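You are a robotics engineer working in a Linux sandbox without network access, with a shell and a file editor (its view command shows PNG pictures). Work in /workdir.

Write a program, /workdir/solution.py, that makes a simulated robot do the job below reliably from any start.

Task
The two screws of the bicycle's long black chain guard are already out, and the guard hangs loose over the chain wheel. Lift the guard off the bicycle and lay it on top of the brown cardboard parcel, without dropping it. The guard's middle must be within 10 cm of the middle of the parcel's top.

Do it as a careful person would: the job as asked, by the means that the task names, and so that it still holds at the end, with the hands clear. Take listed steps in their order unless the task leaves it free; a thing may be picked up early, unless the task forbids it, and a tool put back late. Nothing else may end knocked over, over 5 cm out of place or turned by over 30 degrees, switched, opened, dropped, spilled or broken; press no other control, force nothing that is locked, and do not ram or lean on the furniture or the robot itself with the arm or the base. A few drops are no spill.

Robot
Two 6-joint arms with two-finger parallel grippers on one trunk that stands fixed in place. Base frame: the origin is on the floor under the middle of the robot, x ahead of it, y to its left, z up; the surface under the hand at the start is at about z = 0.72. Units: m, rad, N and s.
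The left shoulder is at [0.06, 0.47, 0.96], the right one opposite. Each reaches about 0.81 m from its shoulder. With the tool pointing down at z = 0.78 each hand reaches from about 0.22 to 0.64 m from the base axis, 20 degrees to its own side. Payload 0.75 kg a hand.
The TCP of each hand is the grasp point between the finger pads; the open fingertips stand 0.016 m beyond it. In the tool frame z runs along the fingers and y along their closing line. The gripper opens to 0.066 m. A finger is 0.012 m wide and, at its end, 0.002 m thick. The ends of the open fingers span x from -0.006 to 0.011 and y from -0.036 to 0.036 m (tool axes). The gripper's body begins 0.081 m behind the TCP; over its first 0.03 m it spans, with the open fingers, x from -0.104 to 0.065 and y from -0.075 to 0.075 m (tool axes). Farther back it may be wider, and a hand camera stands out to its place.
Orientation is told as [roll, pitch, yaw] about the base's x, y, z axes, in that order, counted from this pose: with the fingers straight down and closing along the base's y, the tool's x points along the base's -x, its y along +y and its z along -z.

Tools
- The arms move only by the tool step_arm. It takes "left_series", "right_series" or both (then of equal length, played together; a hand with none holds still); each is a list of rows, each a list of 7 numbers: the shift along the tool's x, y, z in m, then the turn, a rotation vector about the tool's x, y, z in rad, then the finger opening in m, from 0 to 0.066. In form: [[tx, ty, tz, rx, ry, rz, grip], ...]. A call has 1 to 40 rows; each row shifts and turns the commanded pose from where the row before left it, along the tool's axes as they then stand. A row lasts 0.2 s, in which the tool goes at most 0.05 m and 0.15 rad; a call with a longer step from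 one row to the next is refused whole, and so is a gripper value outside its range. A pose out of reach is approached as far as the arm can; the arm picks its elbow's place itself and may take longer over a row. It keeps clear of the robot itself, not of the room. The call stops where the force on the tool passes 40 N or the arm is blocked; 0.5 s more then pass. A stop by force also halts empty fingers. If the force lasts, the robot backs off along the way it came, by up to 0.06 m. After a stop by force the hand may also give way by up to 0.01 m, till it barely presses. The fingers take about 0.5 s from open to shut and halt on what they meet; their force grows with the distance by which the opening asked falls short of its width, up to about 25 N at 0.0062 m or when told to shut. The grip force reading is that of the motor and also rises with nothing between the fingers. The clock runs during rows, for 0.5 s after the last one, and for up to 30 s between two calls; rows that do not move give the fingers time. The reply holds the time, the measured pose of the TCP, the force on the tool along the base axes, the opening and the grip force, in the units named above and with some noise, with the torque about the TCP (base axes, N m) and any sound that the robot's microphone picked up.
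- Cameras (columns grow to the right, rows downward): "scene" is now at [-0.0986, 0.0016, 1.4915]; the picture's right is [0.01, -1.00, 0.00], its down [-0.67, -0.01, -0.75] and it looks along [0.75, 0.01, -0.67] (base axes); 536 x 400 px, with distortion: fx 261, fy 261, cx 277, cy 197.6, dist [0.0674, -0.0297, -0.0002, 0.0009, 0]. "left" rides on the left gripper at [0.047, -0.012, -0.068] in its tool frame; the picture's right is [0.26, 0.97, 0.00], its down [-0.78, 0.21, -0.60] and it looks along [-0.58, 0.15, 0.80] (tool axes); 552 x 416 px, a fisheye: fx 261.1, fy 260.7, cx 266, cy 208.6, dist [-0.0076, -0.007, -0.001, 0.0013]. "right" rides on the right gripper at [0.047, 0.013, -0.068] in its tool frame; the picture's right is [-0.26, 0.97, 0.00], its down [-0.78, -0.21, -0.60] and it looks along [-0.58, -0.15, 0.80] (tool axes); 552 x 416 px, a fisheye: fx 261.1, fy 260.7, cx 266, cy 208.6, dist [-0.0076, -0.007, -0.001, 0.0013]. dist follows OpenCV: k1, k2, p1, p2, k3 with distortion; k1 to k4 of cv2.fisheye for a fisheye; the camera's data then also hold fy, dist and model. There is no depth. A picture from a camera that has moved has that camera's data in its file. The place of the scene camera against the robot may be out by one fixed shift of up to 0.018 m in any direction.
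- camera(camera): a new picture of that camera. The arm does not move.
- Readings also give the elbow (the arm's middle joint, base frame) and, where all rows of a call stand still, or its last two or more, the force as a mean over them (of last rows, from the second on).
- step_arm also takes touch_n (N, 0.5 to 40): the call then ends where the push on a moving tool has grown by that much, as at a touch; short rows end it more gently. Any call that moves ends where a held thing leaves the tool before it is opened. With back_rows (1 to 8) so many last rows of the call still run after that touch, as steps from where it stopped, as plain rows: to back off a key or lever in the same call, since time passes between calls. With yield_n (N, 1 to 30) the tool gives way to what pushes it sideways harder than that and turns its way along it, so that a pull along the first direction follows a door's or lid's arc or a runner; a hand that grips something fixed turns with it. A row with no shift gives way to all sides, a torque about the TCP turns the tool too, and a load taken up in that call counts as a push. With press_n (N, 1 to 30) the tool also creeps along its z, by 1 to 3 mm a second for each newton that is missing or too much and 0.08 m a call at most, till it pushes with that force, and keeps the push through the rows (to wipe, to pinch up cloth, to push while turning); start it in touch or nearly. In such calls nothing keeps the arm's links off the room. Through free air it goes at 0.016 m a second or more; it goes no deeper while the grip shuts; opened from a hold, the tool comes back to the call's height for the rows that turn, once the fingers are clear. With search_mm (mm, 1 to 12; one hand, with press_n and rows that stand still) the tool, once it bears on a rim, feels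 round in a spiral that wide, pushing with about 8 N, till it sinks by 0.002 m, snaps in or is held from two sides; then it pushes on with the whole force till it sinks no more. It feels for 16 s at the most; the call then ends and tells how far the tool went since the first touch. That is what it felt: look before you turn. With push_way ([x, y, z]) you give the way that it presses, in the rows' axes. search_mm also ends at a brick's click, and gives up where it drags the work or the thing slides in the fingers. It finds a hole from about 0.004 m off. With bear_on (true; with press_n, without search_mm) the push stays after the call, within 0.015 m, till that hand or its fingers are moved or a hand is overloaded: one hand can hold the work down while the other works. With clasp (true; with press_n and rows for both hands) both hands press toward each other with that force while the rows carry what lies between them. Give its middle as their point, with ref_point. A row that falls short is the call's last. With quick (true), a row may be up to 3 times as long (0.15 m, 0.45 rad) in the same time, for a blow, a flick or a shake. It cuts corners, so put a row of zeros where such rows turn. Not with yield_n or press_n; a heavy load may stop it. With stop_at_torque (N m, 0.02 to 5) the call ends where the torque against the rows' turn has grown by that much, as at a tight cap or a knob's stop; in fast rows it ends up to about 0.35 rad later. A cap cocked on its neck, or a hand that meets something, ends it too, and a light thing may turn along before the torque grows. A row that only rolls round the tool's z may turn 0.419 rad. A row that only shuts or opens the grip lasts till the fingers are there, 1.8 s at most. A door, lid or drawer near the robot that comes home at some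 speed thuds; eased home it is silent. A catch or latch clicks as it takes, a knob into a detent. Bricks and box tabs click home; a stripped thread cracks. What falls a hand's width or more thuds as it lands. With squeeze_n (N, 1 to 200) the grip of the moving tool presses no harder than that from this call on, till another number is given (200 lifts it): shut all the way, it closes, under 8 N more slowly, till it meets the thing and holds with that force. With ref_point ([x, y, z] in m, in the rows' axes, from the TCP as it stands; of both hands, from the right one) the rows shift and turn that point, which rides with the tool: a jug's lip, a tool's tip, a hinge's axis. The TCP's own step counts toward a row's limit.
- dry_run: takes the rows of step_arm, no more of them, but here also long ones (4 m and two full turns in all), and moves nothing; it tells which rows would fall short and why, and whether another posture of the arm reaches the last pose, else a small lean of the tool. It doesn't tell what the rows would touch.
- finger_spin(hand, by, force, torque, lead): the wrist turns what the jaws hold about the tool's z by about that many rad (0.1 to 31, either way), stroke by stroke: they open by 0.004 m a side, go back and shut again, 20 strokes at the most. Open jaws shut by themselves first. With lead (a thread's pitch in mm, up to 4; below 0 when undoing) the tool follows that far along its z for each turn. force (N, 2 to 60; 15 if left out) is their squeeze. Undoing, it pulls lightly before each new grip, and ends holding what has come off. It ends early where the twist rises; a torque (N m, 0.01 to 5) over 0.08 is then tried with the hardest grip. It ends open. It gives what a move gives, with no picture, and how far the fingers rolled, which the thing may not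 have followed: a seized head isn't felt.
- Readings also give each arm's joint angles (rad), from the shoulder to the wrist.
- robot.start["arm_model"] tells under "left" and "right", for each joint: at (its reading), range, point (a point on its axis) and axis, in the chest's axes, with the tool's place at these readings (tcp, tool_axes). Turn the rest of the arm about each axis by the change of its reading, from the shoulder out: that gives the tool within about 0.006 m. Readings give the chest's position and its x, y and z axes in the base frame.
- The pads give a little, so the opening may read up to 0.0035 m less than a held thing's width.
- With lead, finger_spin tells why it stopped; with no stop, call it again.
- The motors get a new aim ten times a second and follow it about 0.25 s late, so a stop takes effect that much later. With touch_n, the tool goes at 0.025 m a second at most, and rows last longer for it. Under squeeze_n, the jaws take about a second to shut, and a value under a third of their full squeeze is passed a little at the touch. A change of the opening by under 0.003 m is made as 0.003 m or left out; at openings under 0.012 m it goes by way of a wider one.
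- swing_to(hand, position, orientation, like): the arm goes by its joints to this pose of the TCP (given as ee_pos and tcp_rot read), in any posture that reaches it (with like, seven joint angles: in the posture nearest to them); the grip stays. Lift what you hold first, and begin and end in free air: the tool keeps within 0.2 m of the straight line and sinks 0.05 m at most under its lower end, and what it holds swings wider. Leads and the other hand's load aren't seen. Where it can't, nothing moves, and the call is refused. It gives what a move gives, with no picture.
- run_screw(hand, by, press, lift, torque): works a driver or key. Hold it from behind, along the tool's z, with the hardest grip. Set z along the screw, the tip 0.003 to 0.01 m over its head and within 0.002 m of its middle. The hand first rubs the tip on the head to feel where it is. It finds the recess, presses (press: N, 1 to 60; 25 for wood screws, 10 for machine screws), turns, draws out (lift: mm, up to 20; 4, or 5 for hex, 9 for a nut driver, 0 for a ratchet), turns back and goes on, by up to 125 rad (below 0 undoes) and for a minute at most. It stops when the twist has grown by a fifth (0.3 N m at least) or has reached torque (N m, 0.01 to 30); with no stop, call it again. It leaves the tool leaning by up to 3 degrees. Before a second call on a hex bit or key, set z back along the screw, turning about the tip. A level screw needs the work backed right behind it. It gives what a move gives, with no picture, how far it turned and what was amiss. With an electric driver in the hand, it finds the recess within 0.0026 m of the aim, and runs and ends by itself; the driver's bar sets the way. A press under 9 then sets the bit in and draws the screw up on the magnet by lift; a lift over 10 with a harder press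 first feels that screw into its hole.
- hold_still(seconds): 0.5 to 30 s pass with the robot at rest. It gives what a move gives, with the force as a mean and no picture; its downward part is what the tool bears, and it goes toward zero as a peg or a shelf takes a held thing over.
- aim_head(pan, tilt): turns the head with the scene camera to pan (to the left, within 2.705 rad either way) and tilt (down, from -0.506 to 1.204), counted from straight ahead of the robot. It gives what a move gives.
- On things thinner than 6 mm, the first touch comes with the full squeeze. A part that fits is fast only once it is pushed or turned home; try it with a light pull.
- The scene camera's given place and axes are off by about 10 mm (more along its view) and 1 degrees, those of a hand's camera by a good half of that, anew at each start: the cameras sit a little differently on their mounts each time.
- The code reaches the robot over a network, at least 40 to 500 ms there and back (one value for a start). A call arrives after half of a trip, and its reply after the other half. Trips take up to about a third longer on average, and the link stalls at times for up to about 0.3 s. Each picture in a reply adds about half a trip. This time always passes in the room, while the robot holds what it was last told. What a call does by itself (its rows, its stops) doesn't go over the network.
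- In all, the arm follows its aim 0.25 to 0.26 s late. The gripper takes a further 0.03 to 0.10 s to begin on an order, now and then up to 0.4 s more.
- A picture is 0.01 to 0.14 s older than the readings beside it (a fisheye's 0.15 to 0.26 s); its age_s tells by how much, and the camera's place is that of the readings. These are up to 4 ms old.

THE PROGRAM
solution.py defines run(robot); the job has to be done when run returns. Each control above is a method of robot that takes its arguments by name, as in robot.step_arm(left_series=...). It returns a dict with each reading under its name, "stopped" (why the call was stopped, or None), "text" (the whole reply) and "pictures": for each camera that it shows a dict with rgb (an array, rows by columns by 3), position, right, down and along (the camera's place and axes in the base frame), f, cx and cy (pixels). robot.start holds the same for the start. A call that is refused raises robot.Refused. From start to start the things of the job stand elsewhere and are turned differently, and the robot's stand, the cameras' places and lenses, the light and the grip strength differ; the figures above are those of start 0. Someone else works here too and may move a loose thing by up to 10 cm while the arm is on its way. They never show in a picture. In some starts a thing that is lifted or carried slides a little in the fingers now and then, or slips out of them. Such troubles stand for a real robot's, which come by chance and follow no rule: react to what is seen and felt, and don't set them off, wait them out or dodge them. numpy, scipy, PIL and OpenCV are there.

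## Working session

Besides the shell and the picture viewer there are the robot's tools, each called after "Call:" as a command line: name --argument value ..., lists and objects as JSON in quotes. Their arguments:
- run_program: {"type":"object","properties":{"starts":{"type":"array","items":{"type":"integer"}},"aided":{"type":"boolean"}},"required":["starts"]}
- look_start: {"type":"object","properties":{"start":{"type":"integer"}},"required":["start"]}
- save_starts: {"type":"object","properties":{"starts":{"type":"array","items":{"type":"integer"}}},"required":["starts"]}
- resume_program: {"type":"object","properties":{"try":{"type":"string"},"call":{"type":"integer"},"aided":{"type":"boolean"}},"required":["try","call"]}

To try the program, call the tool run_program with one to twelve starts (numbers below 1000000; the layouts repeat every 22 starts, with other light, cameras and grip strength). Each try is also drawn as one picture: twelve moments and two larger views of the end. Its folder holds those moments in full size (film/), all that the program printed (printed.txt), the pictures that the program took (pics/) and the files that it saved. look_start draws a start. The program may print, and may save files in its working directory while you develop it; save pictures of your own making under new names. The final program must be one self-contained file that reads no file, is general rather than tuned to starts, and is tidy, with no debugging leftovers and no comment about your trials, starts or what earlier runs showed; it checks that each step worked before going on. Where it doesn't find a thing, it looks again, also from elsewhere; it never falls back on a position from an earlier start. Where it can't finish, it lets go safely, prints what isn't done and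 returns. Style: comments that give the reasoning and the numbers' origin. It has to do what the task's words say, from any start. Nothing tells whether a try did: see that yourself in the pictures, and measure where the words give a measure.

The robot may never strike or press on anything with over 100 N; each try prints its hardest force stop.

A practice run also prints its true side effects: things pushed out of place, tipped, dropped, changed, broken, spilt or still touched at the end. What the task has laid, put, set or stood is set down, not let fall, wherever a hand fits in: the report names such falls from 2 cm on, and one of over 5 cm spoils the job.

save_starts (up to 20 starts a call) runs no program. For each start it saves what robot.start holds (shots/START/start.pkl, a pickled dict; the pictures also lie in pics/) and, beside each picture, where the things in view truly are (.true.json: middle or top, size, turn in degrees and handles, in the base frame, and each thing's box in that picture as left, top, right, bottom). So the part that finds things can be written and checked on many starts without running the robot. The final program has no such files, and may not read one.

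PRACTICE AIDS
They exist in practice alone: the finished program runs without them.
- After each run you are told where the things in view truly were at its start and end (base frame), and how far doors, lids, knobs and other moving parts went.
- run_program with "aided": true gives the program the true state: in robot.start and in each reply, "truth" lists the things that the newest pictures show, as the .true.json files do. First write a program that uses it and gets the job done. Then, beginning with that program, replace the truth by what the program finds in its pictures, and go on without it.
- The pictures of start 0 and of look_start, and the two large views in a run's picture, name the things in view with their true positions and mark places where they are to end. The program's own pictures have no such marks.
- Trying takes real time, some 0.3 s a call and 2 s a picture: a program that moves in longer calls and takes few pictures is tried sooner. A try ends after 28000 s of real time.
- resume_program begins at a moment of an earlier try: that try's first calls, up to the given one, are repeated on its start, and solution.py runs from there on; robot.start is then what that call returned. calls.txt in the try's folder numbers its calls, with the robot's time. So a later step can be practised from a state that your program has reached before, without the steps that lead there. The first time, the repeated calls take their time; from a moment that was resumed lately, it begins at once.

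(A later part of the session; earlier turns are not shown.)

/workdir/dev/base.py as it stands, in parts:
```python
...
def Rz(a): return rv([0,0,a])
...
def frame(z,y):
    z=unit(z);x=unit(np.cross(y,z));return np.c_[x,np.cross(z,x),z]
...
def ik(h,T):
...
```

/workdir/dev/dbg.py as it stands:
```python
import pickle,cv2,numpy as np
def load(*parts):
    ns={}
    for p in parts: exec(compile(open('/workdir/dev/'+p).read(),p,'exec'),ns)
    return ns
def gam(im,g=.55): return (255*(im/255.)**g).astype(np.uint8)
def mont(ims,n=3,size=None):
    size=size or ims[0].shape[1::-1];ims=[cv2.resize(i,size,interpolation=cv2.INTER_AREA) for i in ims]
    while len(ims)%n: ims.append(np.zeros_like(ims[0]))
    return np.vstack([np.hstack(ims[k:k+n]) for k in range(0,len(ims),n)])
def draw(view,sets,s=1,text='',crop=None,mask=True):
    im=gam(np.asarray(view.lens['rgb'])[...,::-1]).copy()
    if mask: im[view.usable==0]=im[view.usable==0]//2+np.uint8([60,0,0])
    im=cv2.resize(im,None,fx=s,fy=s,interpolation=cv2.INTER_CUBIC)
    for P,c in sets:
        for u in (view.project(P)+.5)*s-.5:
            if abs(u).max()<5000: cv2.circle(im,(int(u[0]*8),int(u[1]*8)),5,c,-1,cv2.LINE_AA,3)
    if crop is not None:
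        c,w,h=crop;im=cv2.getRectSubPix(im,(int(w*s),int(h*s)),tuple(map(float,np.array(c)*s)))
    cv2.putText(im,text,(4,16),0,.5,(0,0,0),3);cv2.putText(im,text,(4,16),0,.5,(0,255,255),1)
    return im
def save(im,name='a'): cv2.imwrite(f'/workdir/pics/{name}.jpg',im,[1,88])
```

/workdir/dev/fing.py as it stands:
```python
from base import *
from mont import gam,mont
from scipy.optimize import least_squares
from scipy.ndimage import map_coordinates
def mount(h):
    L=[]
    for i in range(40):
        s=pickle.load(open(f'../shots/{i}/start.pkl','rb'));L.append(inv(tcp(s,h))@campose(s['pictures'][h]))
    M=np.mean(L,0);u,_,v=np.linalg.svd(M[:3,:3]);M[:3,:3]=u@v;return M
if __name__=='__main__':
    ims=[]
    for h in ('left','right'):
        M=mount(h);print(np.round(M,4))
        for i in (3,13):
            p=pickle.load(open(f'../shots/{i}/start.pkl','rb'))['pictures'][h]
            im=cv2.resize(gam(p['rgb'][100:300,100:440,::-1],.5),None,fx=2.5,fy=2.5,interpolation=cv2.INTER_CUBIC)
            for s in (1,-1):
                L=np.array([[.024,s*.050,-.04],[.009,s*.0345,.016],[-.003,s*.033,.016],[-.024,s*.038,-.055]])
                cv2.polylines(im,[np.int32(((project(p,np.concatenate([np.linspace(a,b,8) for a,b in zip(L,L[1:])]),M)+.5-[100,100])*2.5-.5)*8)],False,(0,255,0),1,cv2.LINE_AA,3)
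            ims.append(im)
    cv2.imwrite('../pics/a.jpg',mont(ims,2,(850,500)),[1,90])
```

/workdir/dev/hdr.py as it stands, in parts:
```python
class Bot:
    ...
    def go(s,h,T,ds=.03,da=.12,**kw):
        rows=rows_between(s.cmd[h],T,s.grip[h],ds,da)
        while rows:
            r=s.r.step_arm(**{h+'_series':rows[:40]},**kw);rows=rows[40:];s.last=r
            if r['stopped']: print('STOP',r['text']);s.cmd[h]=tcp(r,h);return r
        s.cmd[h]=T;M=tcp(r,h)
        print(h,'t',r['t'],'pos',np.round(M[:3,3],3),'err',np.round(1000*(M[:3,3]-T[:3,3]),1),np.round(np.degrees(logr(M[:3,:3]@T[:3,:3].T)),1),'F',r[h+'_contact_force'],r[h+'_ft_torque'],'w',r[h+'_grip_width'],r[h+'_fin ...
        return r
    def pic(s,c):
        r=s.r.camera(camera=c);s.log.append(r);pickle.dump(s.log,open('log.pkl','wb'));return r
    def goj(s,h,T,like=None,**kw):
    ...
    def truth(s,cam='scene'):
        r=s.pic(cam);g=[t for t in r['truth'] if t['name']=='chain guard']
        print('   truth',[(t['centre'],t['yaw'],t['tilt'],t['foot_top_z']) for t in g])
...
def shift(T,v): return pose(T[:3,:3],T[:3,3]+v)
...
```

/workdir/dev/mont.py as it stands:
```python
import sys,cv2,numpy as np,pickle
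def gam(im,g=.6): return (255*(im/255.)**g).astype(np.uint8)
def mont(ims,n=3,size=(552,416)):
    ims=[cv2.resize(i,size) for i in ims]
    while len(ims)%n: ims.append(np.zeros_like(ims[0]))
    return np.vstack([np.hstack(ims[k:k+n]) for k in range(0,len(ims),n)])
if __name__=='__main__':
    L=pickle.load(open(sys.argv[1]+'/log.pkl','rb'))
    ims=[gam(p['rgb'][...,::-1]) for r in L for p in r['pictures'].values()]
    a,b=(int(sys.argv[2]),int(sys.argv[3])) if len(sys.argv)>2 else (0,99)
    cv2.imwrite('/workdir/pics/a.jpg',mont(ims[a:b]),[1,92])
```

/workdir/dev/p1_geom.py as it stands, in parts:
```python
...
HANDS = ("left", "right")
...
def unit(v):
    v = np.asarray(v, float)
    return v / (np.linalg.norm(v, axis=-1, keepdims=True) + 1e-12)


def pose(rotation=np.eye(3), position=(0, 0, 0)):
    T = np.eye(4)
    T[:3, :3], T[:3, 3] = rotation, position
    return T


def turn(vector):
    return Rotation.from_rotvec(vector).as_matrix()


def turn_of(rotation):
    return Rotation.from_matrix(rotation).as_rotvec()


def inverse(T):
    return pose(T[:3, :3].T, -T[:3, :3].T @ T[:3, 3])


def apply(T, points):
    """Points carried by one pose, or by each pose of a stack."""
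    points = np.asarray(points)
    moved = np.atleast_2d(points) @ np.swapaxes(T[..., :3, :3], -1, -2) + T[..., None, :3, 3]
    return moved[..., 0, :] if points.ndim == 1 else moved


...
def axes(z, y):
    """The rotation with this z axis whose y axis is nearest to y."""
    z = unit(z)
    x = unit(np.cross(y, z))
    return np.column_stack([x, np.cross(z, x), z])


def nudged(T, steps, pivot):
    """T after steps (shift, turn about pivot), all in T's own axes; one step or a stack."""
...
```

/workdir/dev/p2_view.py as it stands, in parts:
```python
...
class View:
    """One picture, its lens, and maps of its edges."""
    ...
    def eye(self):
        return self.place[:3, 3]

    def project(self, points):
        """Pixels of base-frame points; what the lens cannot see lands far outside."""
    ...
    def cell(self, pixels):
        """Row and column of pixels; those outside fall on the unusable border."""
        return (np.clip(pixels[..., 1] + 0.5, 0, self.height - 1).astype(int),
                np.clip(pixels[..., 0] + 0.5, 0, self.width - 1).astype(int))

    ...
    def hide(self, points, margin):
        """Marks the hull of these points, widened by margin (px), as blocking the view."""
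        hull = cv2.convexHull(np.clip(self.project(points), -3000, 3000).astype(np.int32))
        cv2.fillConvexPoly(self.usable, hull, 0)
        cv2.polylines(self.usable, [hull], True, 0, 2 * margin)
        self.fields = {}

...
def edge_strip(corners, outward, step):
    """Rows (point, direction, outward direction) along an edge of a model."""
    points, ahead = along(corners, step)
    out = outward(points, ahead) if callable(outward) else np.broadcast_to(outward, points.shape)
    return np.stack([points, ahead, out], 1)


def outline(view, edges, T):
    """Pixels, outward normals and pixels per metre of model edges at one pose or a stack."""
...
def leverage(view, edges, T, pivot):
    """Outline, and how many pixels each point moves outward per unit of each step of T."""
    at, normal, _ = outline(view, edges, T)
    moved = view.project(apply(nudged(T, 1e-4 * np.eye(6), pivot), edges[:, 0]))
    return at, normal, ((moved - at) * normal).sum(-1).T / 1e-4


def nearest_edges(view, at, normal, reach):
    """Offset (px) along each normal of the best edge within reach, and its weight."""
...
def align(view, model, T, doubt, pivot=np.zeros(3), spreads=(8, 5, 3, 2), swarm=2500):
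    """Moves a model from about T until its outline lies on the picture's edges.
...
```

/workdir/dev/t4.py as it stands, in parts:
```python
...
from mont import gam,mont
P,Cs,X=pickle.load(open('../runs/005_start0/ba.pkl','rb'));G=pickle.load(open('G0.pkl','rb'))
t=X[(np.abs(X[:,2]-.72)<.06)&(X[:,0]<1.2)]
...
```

```bash
cd /workdir/dev; cat > p3_models.py <<'E'

# ---------------------------------------------------------------- shapes

class Fingers:
    """The fingertips' outline as the hand camera sees it, in the tool frame."""

    def __init__(self, opening):
        self.opening = opening

    def side(self, sign, points):
        return (np.asarray(points) + [0, self.opening / 2, 0]) * [1, sign, 1]

    def edges(self, eye):
        # Measured in hand-camera pictures: the back of a finger, its end, the edge of its pad.
        lines = (([[0.0085, 0.0022, 0.0174], [0.0162, 0.0177, -0.02]], X + Y),
                 ([[0.0085, 0, 0.0174], [-0.001, 0, 0.0174]], Z),
                 ([[-0.001, 0, 0.0174], [-0.0214, 0.0054, -0.04]], -X - Y))
        return np.concatenate([edge_strip(self.side(s, line), out * [1, s, 1], 0.001)
                               for s in (1, -1) for line, out in lines])

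    def hulls(self):
        """Point sets whose hulls cover the fingers: a wedge and a root for each."""
        wedge = [[0.0085, 0, 0.0174], [-0.001, 0, 0.0174], [0.0085, 0.0022, 0.0174],
                 [0.018, 0.002, -0.026], [0.018, 0.021, -0.026], [-0.017, 0.004, -0.026]]
        root = [[x, y, z] for x in (-0.028, 0.025) for y in (0.007, 0.029) for z in (-0.06, -0.1)]
        root = wedge[3:] + root + [[0.025, y, -0.035] for y in (0.007, 0.029)]
        return [self.side(s, part) for s in (1, -1) for part in (wedge, root)]

    def misfit(self, view, poses):
        return 0.0


class Guard:
    """The chain guard: a flat plate shaped like a hockey stick, with a flange along its top.

    Its frame lies in the middle of its 0.498 x 0.111 x 0.031 m box: x to the curved nose,
    y to the flange, z out of the lettered face. The outline was measured in close pictures.
    """

    FACE, RIM, TOP, ROUND = 0.0155, -0.0155, 0.0555, 0.005
    BACK = np.array([[-0.249, 0.042], [-0.248, 0.05], [-0.242, 0.0555], [0.138, 0.0555]]
                    + [[0.138 + 0.111 * np.sin(a), -0.0555 + 0.111 * np.cos(a)]
                       for a in np.radians(np.arange(10, 91, 10))])
    BELLY = np.array([[0.249, -0.0555], [0.212, -0.0555], [0.199, -0.031], [0.184, -0.016],
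                      [0.166, -0.007], [0.143, -0.002], [0.122, -0.007], [0.103, -0.024],
                      [0, -0.013], [-0.1, 0.003], [-0.243, 0.036], [-0.249, 0.042]])

    def __init__(self):
        def left_of(points, ahead):
            return np.cross(Z, ahead)

        def at(line, z):
            return np.column_stack([line, np.full(len(line), z)])

        self.bend = edge_strip(at(self.BACK, self.FACE - self.ROUND), left_of, 0.002)
        self.bend[:, 0] -= self.ROUND * self.bend[:, 2]         # the axis of the rounded corner
        self.sheet = np.concatenate([
            edge_strip(at(self.BACK, self.RIM), -Z, 0.002),
            edge_strip(at(self.BELLY, self.FACE), left_of, 0.002)] + [
            edge_strip([[*end, self.RIM], [*end, self.FACE - self.ROUND]], -Y, 0.002)
            for end in self.BACK[[0, -1]]])
        self.plate = np.vstack([self.BACK, self.BELLY]).astype(np.float32)
        spine = self.bend[5::12]
        self.inside = np.vstack([spine[:, 0] - 0.004 * spine[:, 2] + self.ROUND * Z,
                                 spine[4:, 0] - 0.024 * spine[4:, 2] + self.ROUND * Z])
        self.body = np.vstack([self.sheet[::5, 0], self.bend[::5, 0], self.inside])

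    def covered(self, points, eye):
        """Which points the guard's own plate or flange hides from the eye."""
        sight = unit(eye - points)
        run = (self.FACE - points[:, 2]) / sight[:, 2]
        hidden = np.array([r > 0.004 and cv2.pointPolygonTest(self.plate, tuple(p), False) > 0
                           for r, p in zip(run, points[:, :2] + run[:, None] * sight[:, :2])])
        legs, gap = np.diff(self.BACK, axis=0), self.BACK[:-1] - points[:, None, :2]
        cross = sight[:, :1] * legs[:, 1] - sight[:, 1:2] * legs[:, 0] + 1e-12
        run = (gap[..., 0] * legs[:, 1] - gap[..., 1] * legs[:, 0]) / cross
        share = (gap[..., 0] * sight[:, 1:2] - gap[..., 1] * sight[:, :1]) / cross
        depth = points[:, 2:] + run * sight[:, 2:]
        return hidden | ((run > 0.004) & (share >= 0) & (share <= 1)
                         & (depth > self.RIM) & (depth < self.FACE - self.ROUND)).any(1)

    def edges(self, eye):
        """The edges in sight; the rounded corner counts where it is the silhouette."""
        centre, ahead, out = np.moveaxis(self.bend, 1, 0)
        sight = eye - centre
        graze = unit(np.cross(ahead, sight))
        graze *= np.sign((graze * (out + Z)).sum(1, keepdims=True))
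        rim = ((sight * out).sum(1) > 0) != (sight[:, 2] > 0)
        corner = np.stack([centre + self.ROUND * graze, ahead, graze], 1)[rim]
        edges = np.concatenate([self.sheet, corner])
        return edges[~self.covered(edges[:, 0], eye)]

    def misfit(self, view, poses):
        """The share of the plate that would lie on something bright."""
        cells = view.cell(view.project(apply(poses, self.inside)))
        return (np.clip((view.grey[cells] - 0.45) * 5, 0, 1) * view.usable[cells]).mean(-1)

E
cat > data.py <<'E'
from dbg import *
globals().update(load('p1_geom.py','p2_view.py','p3_models.py'))
from fing import mount
MOUNT={h:mount(h) for h in HANDS}
def gpose(tilt=106,yaw=-92,exz=.418,c=(.605,.323,1.022)):
    ex=np.r_[np.sqrt(1-exz**2)*np.array([np.cos(np.radians(yaw)),np.sin(np.radians(yaw))]),exz]
    h=unit(np.cross(ex,[0,0,1]));u=np.cross(h,ex);s=np.cos(np.radians(tilt))/u[2];ez=h*np.sqrt(1-s*s)+u*s
    return pose(np.c_[ex,np.cross(ez,ex),ez],c)
def calib(start,h):
    v=View(pickle.load(open(f'../shots/{start}/start.pkl','rb'))['pictures'][h]);v.place=MOUNT[h]
    T,s=align(v,Fingers(.066),np.eye(4),[.005,.004,.005,.006,.006,.006],v.eye,swarm=800);return inverse(T)@MOUNT[h]
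def handview(p,h,M,w=.066):
    v=View(p);tool=v.place@inverse(MOUNT[h]);v.place=tool@M;v.tool=tool
    for P in Fingers(w).hulls(): v.hide(apply(tool,P),5)
    return v
def pics(run): return [(c,p) for r in pickle.load(open(f'../runs/{run}/log.pkl','rb')) for c,p in r['pictures'].items()]
E
cat > g1.py <<'E'
from data import *
import time
g=Guard();D=[]
for run,st,G,sel in (('005_start0',0,gpose(),range(1,11)),('008_start5',5,gpose(yaw=-137,c=(.657,-.129,1.022)),range(6))):
    P=pics(run);h=P[sel[0]][0];M=calib(st,h);print(np.round(1000*(M-MOUNT[h])[:3,3],1))
    for i in sel:
        v=handview(P[i][1],h,M);t=time.time()
        T,s=align(v,g,G,[.012,.012,.012,.04,.04,.04],apply(inverse(G),v.tool[:3,3]));D.append((v,T,s));v.fields={}
        d=inverse(G)@T;print(i,round(s,2),np.round(1000*(T-G)[:3,3]),np.round(np.degrees(turn_of(d[:3,:3])),1),round(time.time()-t,1))
pickle.dump([(v.lens,v.place,v.usable,T) for v,T,s in D],open('gfit.pkl','wb'))
save(mont([draw(v,[(apply(T,g.edges(apply(inverse(T),v.eye))[::2,0]),(0,255,0))],1,f'{s:.2f}') for v,T,s in D],4,(460,347)))
E
python3 g1.py
```

```text
[-1.5 -0.1  0.1]
1 0.83 [  3.   3. -14.] [ 0.1  0.3 -0.9] 0.5
2 0.89 [ 0. -0. -9.] [-0.1  0.2 -0.3] 0.5
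3 0.87 [ 23.  -5. -22.] [ 5.9 -0.2 -0.2] 0.5
4 0.71 [ 9.  3. -6.] [ 0.4  0.1 -1.2] 0.5
5 0.78 [  7.  -5. -11.] [ 0.3 -0.2 -0.8] 0.5
6 0.81 [  8. -14.  -8.] [-0.9 -0.8  0.1] 0.5
7 0.67 [ 22. -33.  -8.] [-1.9 -2.5 -0.2] 0.5
8 0.75 [ 33. -38.  -2.] [-0.8 -2.7  0.2] 0.5
9 0.8 [ 28. -27.  -0.] [-0.4 -2.5  0.3] 0.5
10 0.63 [ 37. -43.  -4.] [-1.3 -3.1  0.5] 0.5
[ 1.2 -0.8  1.6]
0 0.51 [ 5. 27.  9.] [ 1.4  1.1 -0.5] 0.5
1 0.64 [ 7. 18.  9.] [ 2.1  0.9 -0.8] 0.6
2 0.74 [-8. 14.  1.] [ 1.8  3.3 -0.6] 0.5
3 0.71 [ 5. -0.  5.] [ 2.8 -0.3 -0.5] 0.5
4 0.7 [ 12. -15. -14.] [ 4.2 -0.9  1. ] 0.5
5 0.74 [ 7. -5.  3.] [1.1 0.1 0.1] 0.5
```

View /workdir/pics/a.jpg

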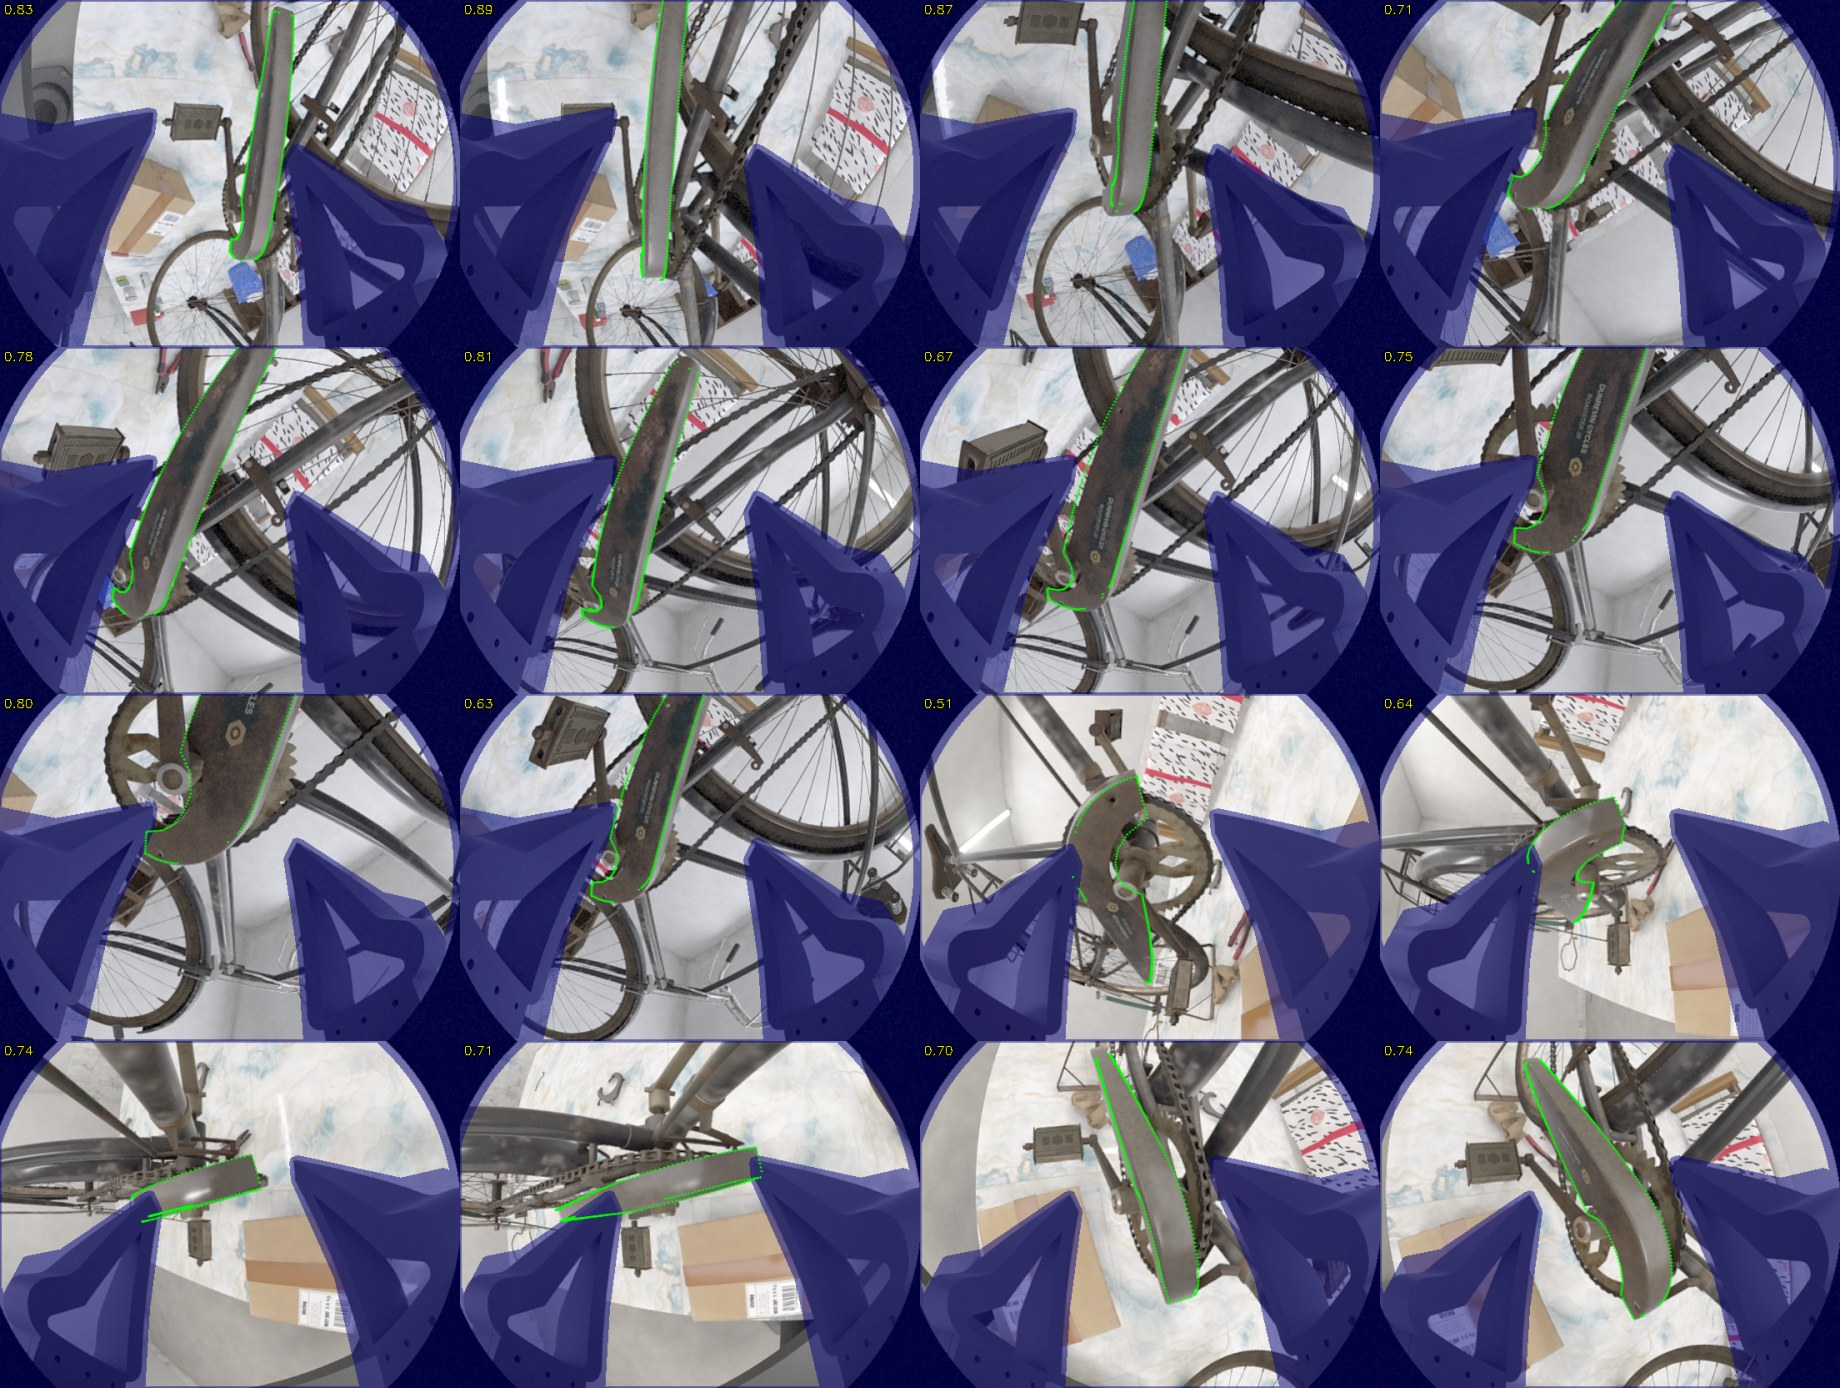

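```bash
cd /workdir; cat runs/009_start0/calls.txt | tail -2; cat > dev/e6.py <<'E'
def run(robot):
    b=Bot(robot);h='right'
    for p,z,y in [((.36,-.52,1.06),(0,0,-1),(.56,-.83,0)),((.33,-.46,1.10),(.1,0,-1),(.56,-.83,0)),((.33,-.40,1.05),(.2,-.1,-1),(.56,-.83,0)),((.31,-.43,1.0),(.5,-.1,-.8),(.56,-.83,0)),((.36,-.34,1.03),(.4,-.3,-.8),(.56,-.83,0)),((.32,-.42,1.0),(.4,-.3,-.6),(.56,-.83,0))]:
        T=pose(frame(z,y),p);print(np.round(T[:3,0],2),np.round(ik(h,T),2))
        if not ik(h,T): continue
        b.goj(h,T);robot.hold_still(seconds=.5);b.pic(h)
E
cat > dev/e7.py <<'E'
def run(robot):
    b=Bot(robot);h='left';b.grip[h]=0;robot.aim_head(pan=.2,tilt=.8)
    C=b.cmd[h];b.go(h,shift(C,[-.1,-.15,.05]));C=b.cmd[h]
    b.go(h,pose(Rz(-.25)@C[:3,:3],C[:3,3]+[.02,-.1,-.05]));b.truth()
    for p,z,y in [((.30,-.2,1.25),(.3,.7,-.7),(1,0,0)),((.22,-.15,1.2),(.7,.7,-.4),(1,0,1)),((.25,-.1,1.1),(.7,.7,0),(0,0,1)),((.42,-.2,1.2),(0,.8,-.5),(1,0,0)),((.48,-.22,1.1),(-.1,1,-.1),(1,0,0))]:
        T=pose(frame(z,y),p);print(np.round(T[:3,0],2),np.round(ik('right',T),2))
        if not ik('right',T): continue
        b.goj('right',T);robot.hold_still(seconds=.5);b.pic('right')
E
cat dev/base.py dev/hdr.py dev/e6.py > solution.py
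```

```text
25 26.0 s camera
26 26.1 s camera
```

Call:
run_program --starts '[8]'

```text
start 8: the program ran to its end; ended at 24 s after 18 calls; force stops 1, the hardest at 40 N; side effects: none; picture: runs/010_start8/film.png
truly, at the start (base frame, m): chain guard middle [0.452, -0.411, 0.905], turned -146.0 degrees; parcel middle [0.578, -0.226, 0.795], turned -111.0 degrees; front guard bracket middle [0.395, -0.534, 1.087], turned to -0.0 degrees (shut 0.0, open 0.0); long brake rod middle [0.357, -0.616, 1.269], slid to -0.0 (shut -0.001, open 0.005); pedal crank middle [0.493, -0.494, 1.058], turned to -54.6 degrees (shut 0.0, open 360.0); right pedal middle [0.387, -0.407, 0.88], turned to 56.1 degrees (shut 0.0, open 360.0); rear brake stirrup middle [0.603, -0.399, 1.053], slid to -0.0 (shut 0.0, open 0.004); left pedal middle [0.617, -0.599, 1.236], turned to 0.4 degrees (shut 0.0, open 360.0); upper bell crank middle [0.259, -0.715, 1.423], turned to -0.0 degrees (shut -3.0, open 15.0); rear guard bracket middle [0.628, -0.289, 1.11], turned to -0.0 degrees (shut 0.0, open 0.0); front brake stirrup middle [0.171, -0.8, 1.406], slid to -0.0 (shut 0.0, open 0.004); bicycle middle [0.663, -0.343, 1.34], turned -135.0 degrees
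truly, at the end (base frame, m): chain guard middle [0.452, -0.411, 0.906], turned -146.0 degrees; parcel middle [0.578, -0.226, 0.795], turned -111.0 degrees; pedal crank middle [0.493, -0.494, 1.058], turned to -54.6 degrees (shut 0.0, open 360.0); rear brake stirrup middle [0.603, -0.399, 1.053], slid to -0.0 (shut 0.0, open 0.004); rear guard bracket middle [0.629, -0.289, 1.11], turned to -0.0 degrees (shut 0.0, open 0.0); right pedal middle [0.387, -0.407, 0.881], turned to 56.0 degrees (shut 0.0, open 360.0); left pedal middle [0.618, -0.599, 1.236], turned to 0.4 degrees (shut 0.0, open 360.0); long brake rod middle [0.357, -0.616, 1.269], slid to -0.0 (shut -0.001, open 0.005); bicycle middle [0.663, -0.343, 1.34], turned -135.0 degrees; rear sprocket middle [0.823, -0.117, 1.112], turned to -131.0 degrees (shut 0.0, open 360.0)
truly, parts that move: front guard bracket turns from 0 (shut) to 0 (open) degrees: -0 at the start, -0 to -0 on the way, -0 at the end; long brake rod slides from -1 (shut) to 5 (open) mm: -0 at the start, -0 to -0 on the way, -0 at the end; pedal crank turns from 0 (shut) to 360 (open) degrees: -54.6 at the start, -54.6 to -54.6 on the way, -54.6 at the end; right pedal turns from 0 (shut) to 360 (open) degrees: 56.1 at the start, 56 to 56.1 on the way, 56 at the end; rear brake stirrup slides from 0 (shut) to 4 (open) mm: -0 at the start, -0 to -0 on the way, -0 at the end; left pedal turns from 0 (shut) to 360 (open) degrees: 0.4 at the start, 0.4 to 0.4 on the way, 0.4 at the end; upper bell crank turns from -3 (shut) to 15 (open) degrees: -0 at the start, -0 to -0 on the way, -0 at the end; rear guard bracket turns from 0 (shut) to 0 (open) degrees: -0 at the start, -0 to -0 on the way, -0 at the end
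STOP t: 3.9
left_ee_pos: [0.3005, 0.4704, 1.1586]
left_tcp_rot: [0.0, 0.004, -0.003]
left_contact_force: [-0.6, 0.9, -0.7]
left_ft_torque: [-0.02, 0.13, 0.01]
left_grip_width: 0.0661
left_finger_force: 0.1
left_joint angles: [-0.002, -0.337, 0.0, 1.585, 0.0, 1.899, -0.005]
left_elbow: [0.017, 0.47, 1.2629]
right_ee_pos: [0.3449, -0.4906, 1.1042]
right_tcp_rot: [0.023, 0.002, -1.47]
right_contact_force: [-8.8, -3.6, -12.5]
right_ft_torque: [1.01, -0.67, -1.02]
right_grip_width: 0.0661
right_finger_force: 0.0
right_joint angles: [-0.077, -0.248, 0.0, 1.691, 0.007, 1.677, 1.395]
right_elbow: [0.0441, -0.4689, 1.265]
right joints allow a turn about the tool's z of: [1.745, -4.363]
chest position: [0.0001, -0.0001, 0.9601]
chest axes: [[1.0, -0.0001, 0.0], [0.0001, 1.0, 0.0001], [0.0, -0.0001, 1.0]]
head pan, tilt: [-0.644, 0.681]
stops so far: 1, the hardest at 40 N
stopped in row 17 (right hand): the force on the tool passed its limit at 40 N (the readings are from after the stop); the commanded pose is now the measured one
[0.83 0.56 0.08] [[ 0.04 -0.35  1.8  -0.    1.59  2.59]]
right J t 8.1 pos [ 0.331 -0.453  1.108] err [0.6 6.9 7.6] [-0.1 -1.4  5.6] F [11.4, 0.0, 8.8] [0.06, 0.35, 0.04] w 0.0661 0.0 q [ 0.06 -0.36  1.78  0.    1.59  2.51] [ 0.04 -0.35  1.8  -0.    1.59  2.59]
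[0.82 0.56 0.11] [[ 0.37 -0.37  1.99 -0.17  1.37  2.95]
 [ 0.37 -0.37  1.99  2.98 -1.37 -0.19]]
right J t 10.7 pos [ 0.325 -0.393  1.058] err [-5.   7.4  8. ] [-0.3 -1.4  5.5] F [12.2, 3.5, 6.7] [-0.04, 0.29, -0.02] w 0.0661 0.0 q [ 0.4  -0.4   2.   -0.17  1.36  2.89] [ 0.37 -0.37  1.99 -0.17  1.37  2.95]
[0.76 0.51 0.41] [[ 0.4  -0.66  2.45  2.75 -0.91  0.07]]
right J t 16.5 pos [ 0.41  -0.319  1.175] err [100.3 110.7 174.9] [ 22.2 -47.1  21.7] F [11.6, 4.9, 3.9] [0.08, 0.09, 0.3] w 0.0661 0.1 q [ 0.4  -0.58  2.28  1.49  0.02  1.28] [ 0.4  -0.66  2.45  2.75 -0.91  0.07]
[0.81 0.55 0.2 ] [[ 0.73 -0.21  2.   -0.57  1.28 -2.8 ]
 [ 0.73 -0.21  2.    2.57 -1.28  0.34]]
right J t 18.5 pos [ 0.41  -0.32   1.174] err [ 50.4  20.3 144.3] [ 34.8 -51.4  28.3] F [10.3, 4.2, 3.4] [0.09, 0.06, 0.25] w 0.0661 0.0 q [ 0.4  -0.58  2.29  1.49  0.02  1.28] [ 0.73 -0.21  2.    2.57 -1.28  0.34]
[0.8  0.54 0.26] [[ 0.68 -0.46  2.38 -0.75  1.15 -2.68]
 [ 0.68 -0.46  2.38  2.39 -1.15  0.47]]
right J t 22.4 pos [ 0.453 -0.365  1.114] err [132.7  54.6 114.2] [ 34.8 -52.2  28.2] F [0.5, 0.3, 6.7] [-0.15, 0.24, -0.01] w 0.0661 0.0 q [ 0.21 -0.39  2.44  2.91  0.46 -0.14] [ 0.68 -0.46  2.38  2.39 -1.15  0.47]
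```

```bash
cd /workdir; python3 dev/mont.py $(ls -d runs/*_start8 | tail -1) 0 6
```

```text
(no output)
```

View /workdir/pics/a.jpg

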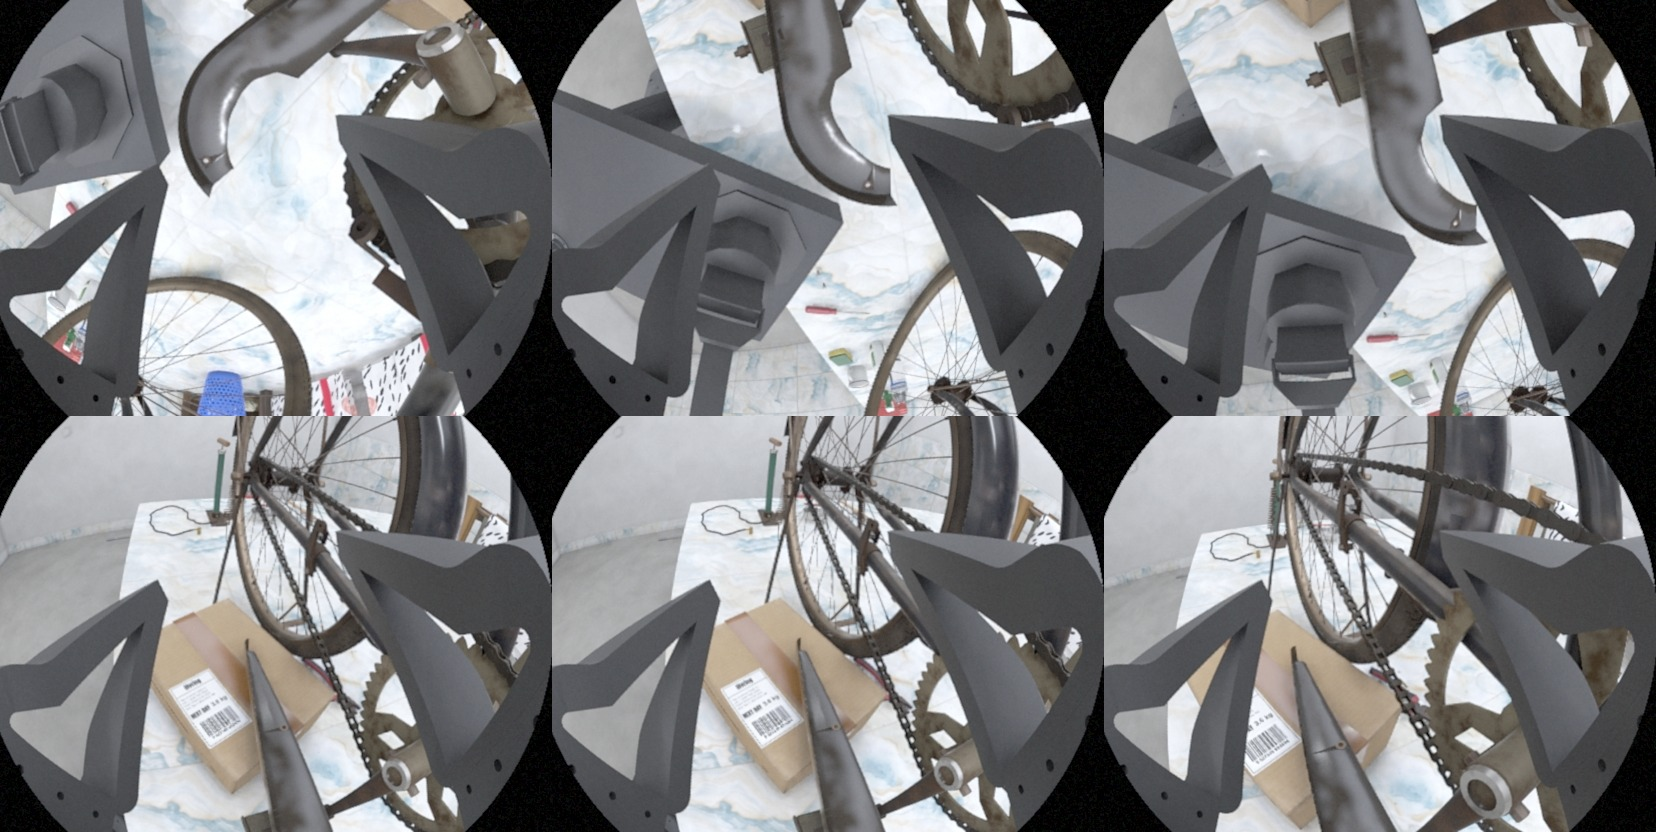

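```bash
cd /workdir/dev; cat > g2.py <<'E'
from data import *
import sys
def mk(p):
    class G(Guard):
        RIM=p[0];ROUND=p[1]
        a=np.radians(np.arange(10,91,10))
        BACK=np.array([[-.249,p[2]],[-.248,p[3]],[p[4],.0555],[.249-p[5],.0555]]+[[.249-p[5]+p[5]*np.sin(a),p[6]+(.0555-p[6])*np.cos(a)] for a in np.radians(np.arange(10,91,10))])
        BELLY=np.array([[.249,p[6]],[p[7],p[8]],[p[9],-.035],[p[10],-.018],[.166,p[11]],[.145,p[12]],[.124,p[13]],[p[14],p[15]],[0,p[16]],[-.1,p[17]],[-.18,p[18]],[-.243,p[19]],[-.249,p[2]]])
    return G()
par=np.array([-.0155,.005,.042,.05,-.242,.111,-.0555,.212,-.0555,.202,.186,-.007,-.002,-.006,.103,-.024,-.013,.003,.0215,.036])
D=[]
def add(run,st,G,sel,doubt,w=.066):
    P=pics(run);h=P[sel[0]][0];M=calib(st,h)
    for i in sel: D.append([handview(P[i][1],h,M,w),G,np.array(doubt)])
add('005_start0',0,gpose(),range(1,7),[.008,.008,.008,.03,.03,.03])
add('008_start5',5,gpose(yaw=-137,c=(.657,-.129,1.022)),range(6),[.008,.008,.008,.03,.03,.03])
ex=np.array([np.cos(np.radians(-146)),np.sin(np.radians(-146)),.07]);R=axes((0,0,-1),np.cross(-Z,ex));R=R@turn([0,.07,0]);print(R)
add('010_start8',8,pose(R,(.452,-.411,.905)),[0,1,2,3,5],[.012,.012,.012,.06,.05,.05])
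for it in range(2):
    g=mk(par);Ts=[];S=[];PV=[]
    for v,G,db in D:
        pv=apply(inverse(G),v.tool[:3,3]);T,s=align(v,g,G,db,pv);Ts.append(T);S.append(s);v.fields={};PV.append(pv)
    print(np.round(S,2));m=len(par)
    for reach in (6,6,5,4,4,3,3,2,2,2):
        n=len(D);H=np.zeros((6*n+m,)*2);gr=np.zeros(6*n+m);R=[];g=mk(par);gs=[mk(par+1e-4*e) for e in np.eye(m)]
        from scipy.spatial import cKDTree
        for k,(v,G,db) in enumerate(D):
            T=Ts[k];eye=apply(inverse(T),v.eye);E=g.edges(eye);at,nr,J=leverage(v,E,T,PV[k]);off,w=nearest_edges(v,at,nr,reach)
            Jp=[]
            for g2 in gs:
                E2=g2.edges(eye);d,ix=cKDTree(E2[:,0]).query(E[:,0]);dd=E2[ix,0]-E[:,0];dd-=E2[ix,1]*(dd*E2[ix,1]).sum(1,keepdims=True);dd[np.linalg.norm(dd,axis=1)>1.6e-4]=0
                Jp.append(((v.project(apply(T,E[:,0]+dd))-at)*nr).sum(1)/1e-4)
            w=w/(1+(2*off/reach)**2)/4*np.minimum(outline(v,E,T)[2]*.002,2);J=np.c_[J,np.array(Jp).T];ix=np.r_[6*k:6*k+6,6*n:6*n+m];H[np.ix_(ix,ix)]+=J.T*w@J;gr[ix]+=J.T*w@off;R.append(off[w>.05])
            d=inverse(G)@T;x=np.r_[apply(d,PV[k])-PV[k],turn_of(d[:3,:3])]
            H[6*k:6*k+6,6*k:6*k+6]+=np.diag(db**-2);gr[6*k:6*k+6]-=x/db**2
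        H[6*n:,6*n:]+=np.eye(m)*3e5
        d=np.linalg.solve(H,gr);Ts=[nudged(T,d[6*k:6*k+6],PV[k]) for k,T in enumerate(Ts)];par=par+d[6*n:]
    print(np.round(par*1000,1).tolist(),np.concatenate(R).std())
g=mk(par)
for (v,G,db),T,pv in zip(D,Ts,PV): print(np.round(1000*(apply(T,pv)-apply(G,pv))),np.round(np.degrees(turn_of(T[:3,:3]@G[:3,:3].T)),1))
save(mont([draw(D[k][0],[(apply(Ts[k],g.edges(apply(inverse(Ts[k]),D[k][0].eye))[::2,0]),(0,255,0))],2,f'{k}',((270,150),300,300),False) for k in (0,5,6,13,14,16)],3))
E
python3 g2.py
```

```text
[[-0.82700726 -0.5591929  -0.05798525]
 [-0.55782344  0.82903757 -0.03911154]
 [ 0.06994285  0.         -0.997551  ]]
[0.83 0.88 0.48 0.72 0.8  0.82 0.52 0.64 0.69 0.72 0.74 0.76 0.73 0.74
 0.7  0.76 0.96]
[-14.8, 5.0, 48.5, 49.7, -242.8, 110.1, -55.9, 216.9, -56.0, 205.8, 189.9, -1.3, 5.2, 5.7, 102.2, -21.3, -10.0, 5.0, 22.9, 37.0] 0.46649424702564296
[0.87 0.87 0.49 0.79 0.82 0.82 0.7  0.65 0.73 0.69 0.64 0.77 0.91 0.9
 0.73 0.72 0.98]
[-14.3, 5.2, 48.8, 49.3, -242.4, 110.7, -55.8, 216.6, -56.1, 205.6, 189.7, -1.6, 5.1, 6.2, 93.7, -20.4, -9.8, 5.3, 23.1, 37.3] 0.4645818966448396
[ 2.  2. -5.] [1.2 1.1 0.5]
[ 4.  1. -6.] [0.7 1.3 0.1]
[ 0. -0. -1.] [ 0.8 -2.4  0.4]
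[ 4.  2. -4.] [1.5 0.3 0.8]
[ 2. -0. -9.] [1.1 0.3 0.2]
[ 8. -5. -8.] [ 0.3  0.7 -1.2]
[-0. 12.  8.] [-1.5 -0.9  1.9]
[ 0. 11.  8.] [-2.  -1.7  1.5]
[ 1. -3. 10.] [-0.4 -0.2  4.1]
[-2.  2.  7.] [-1.3 -2.3  1.2]
[  4.   2. -12.] [-4.4 -2.5  0.7]
[-1.  4.  3.] [-2.  -1.5  1.1]
[ 1.  2. -1.] [-0.6 -1.6 -3. ]
[-1.  3. -3.] [-0.2 -2.2 -2.9]
[ 4. -3. -0.] [ 2.1 -0.5 -3.1]
[ 11. -23.   0.] [ 6.1  3.  -1.2]
[-10.   5.  -5.] [0.8 0.2 0.2]
```

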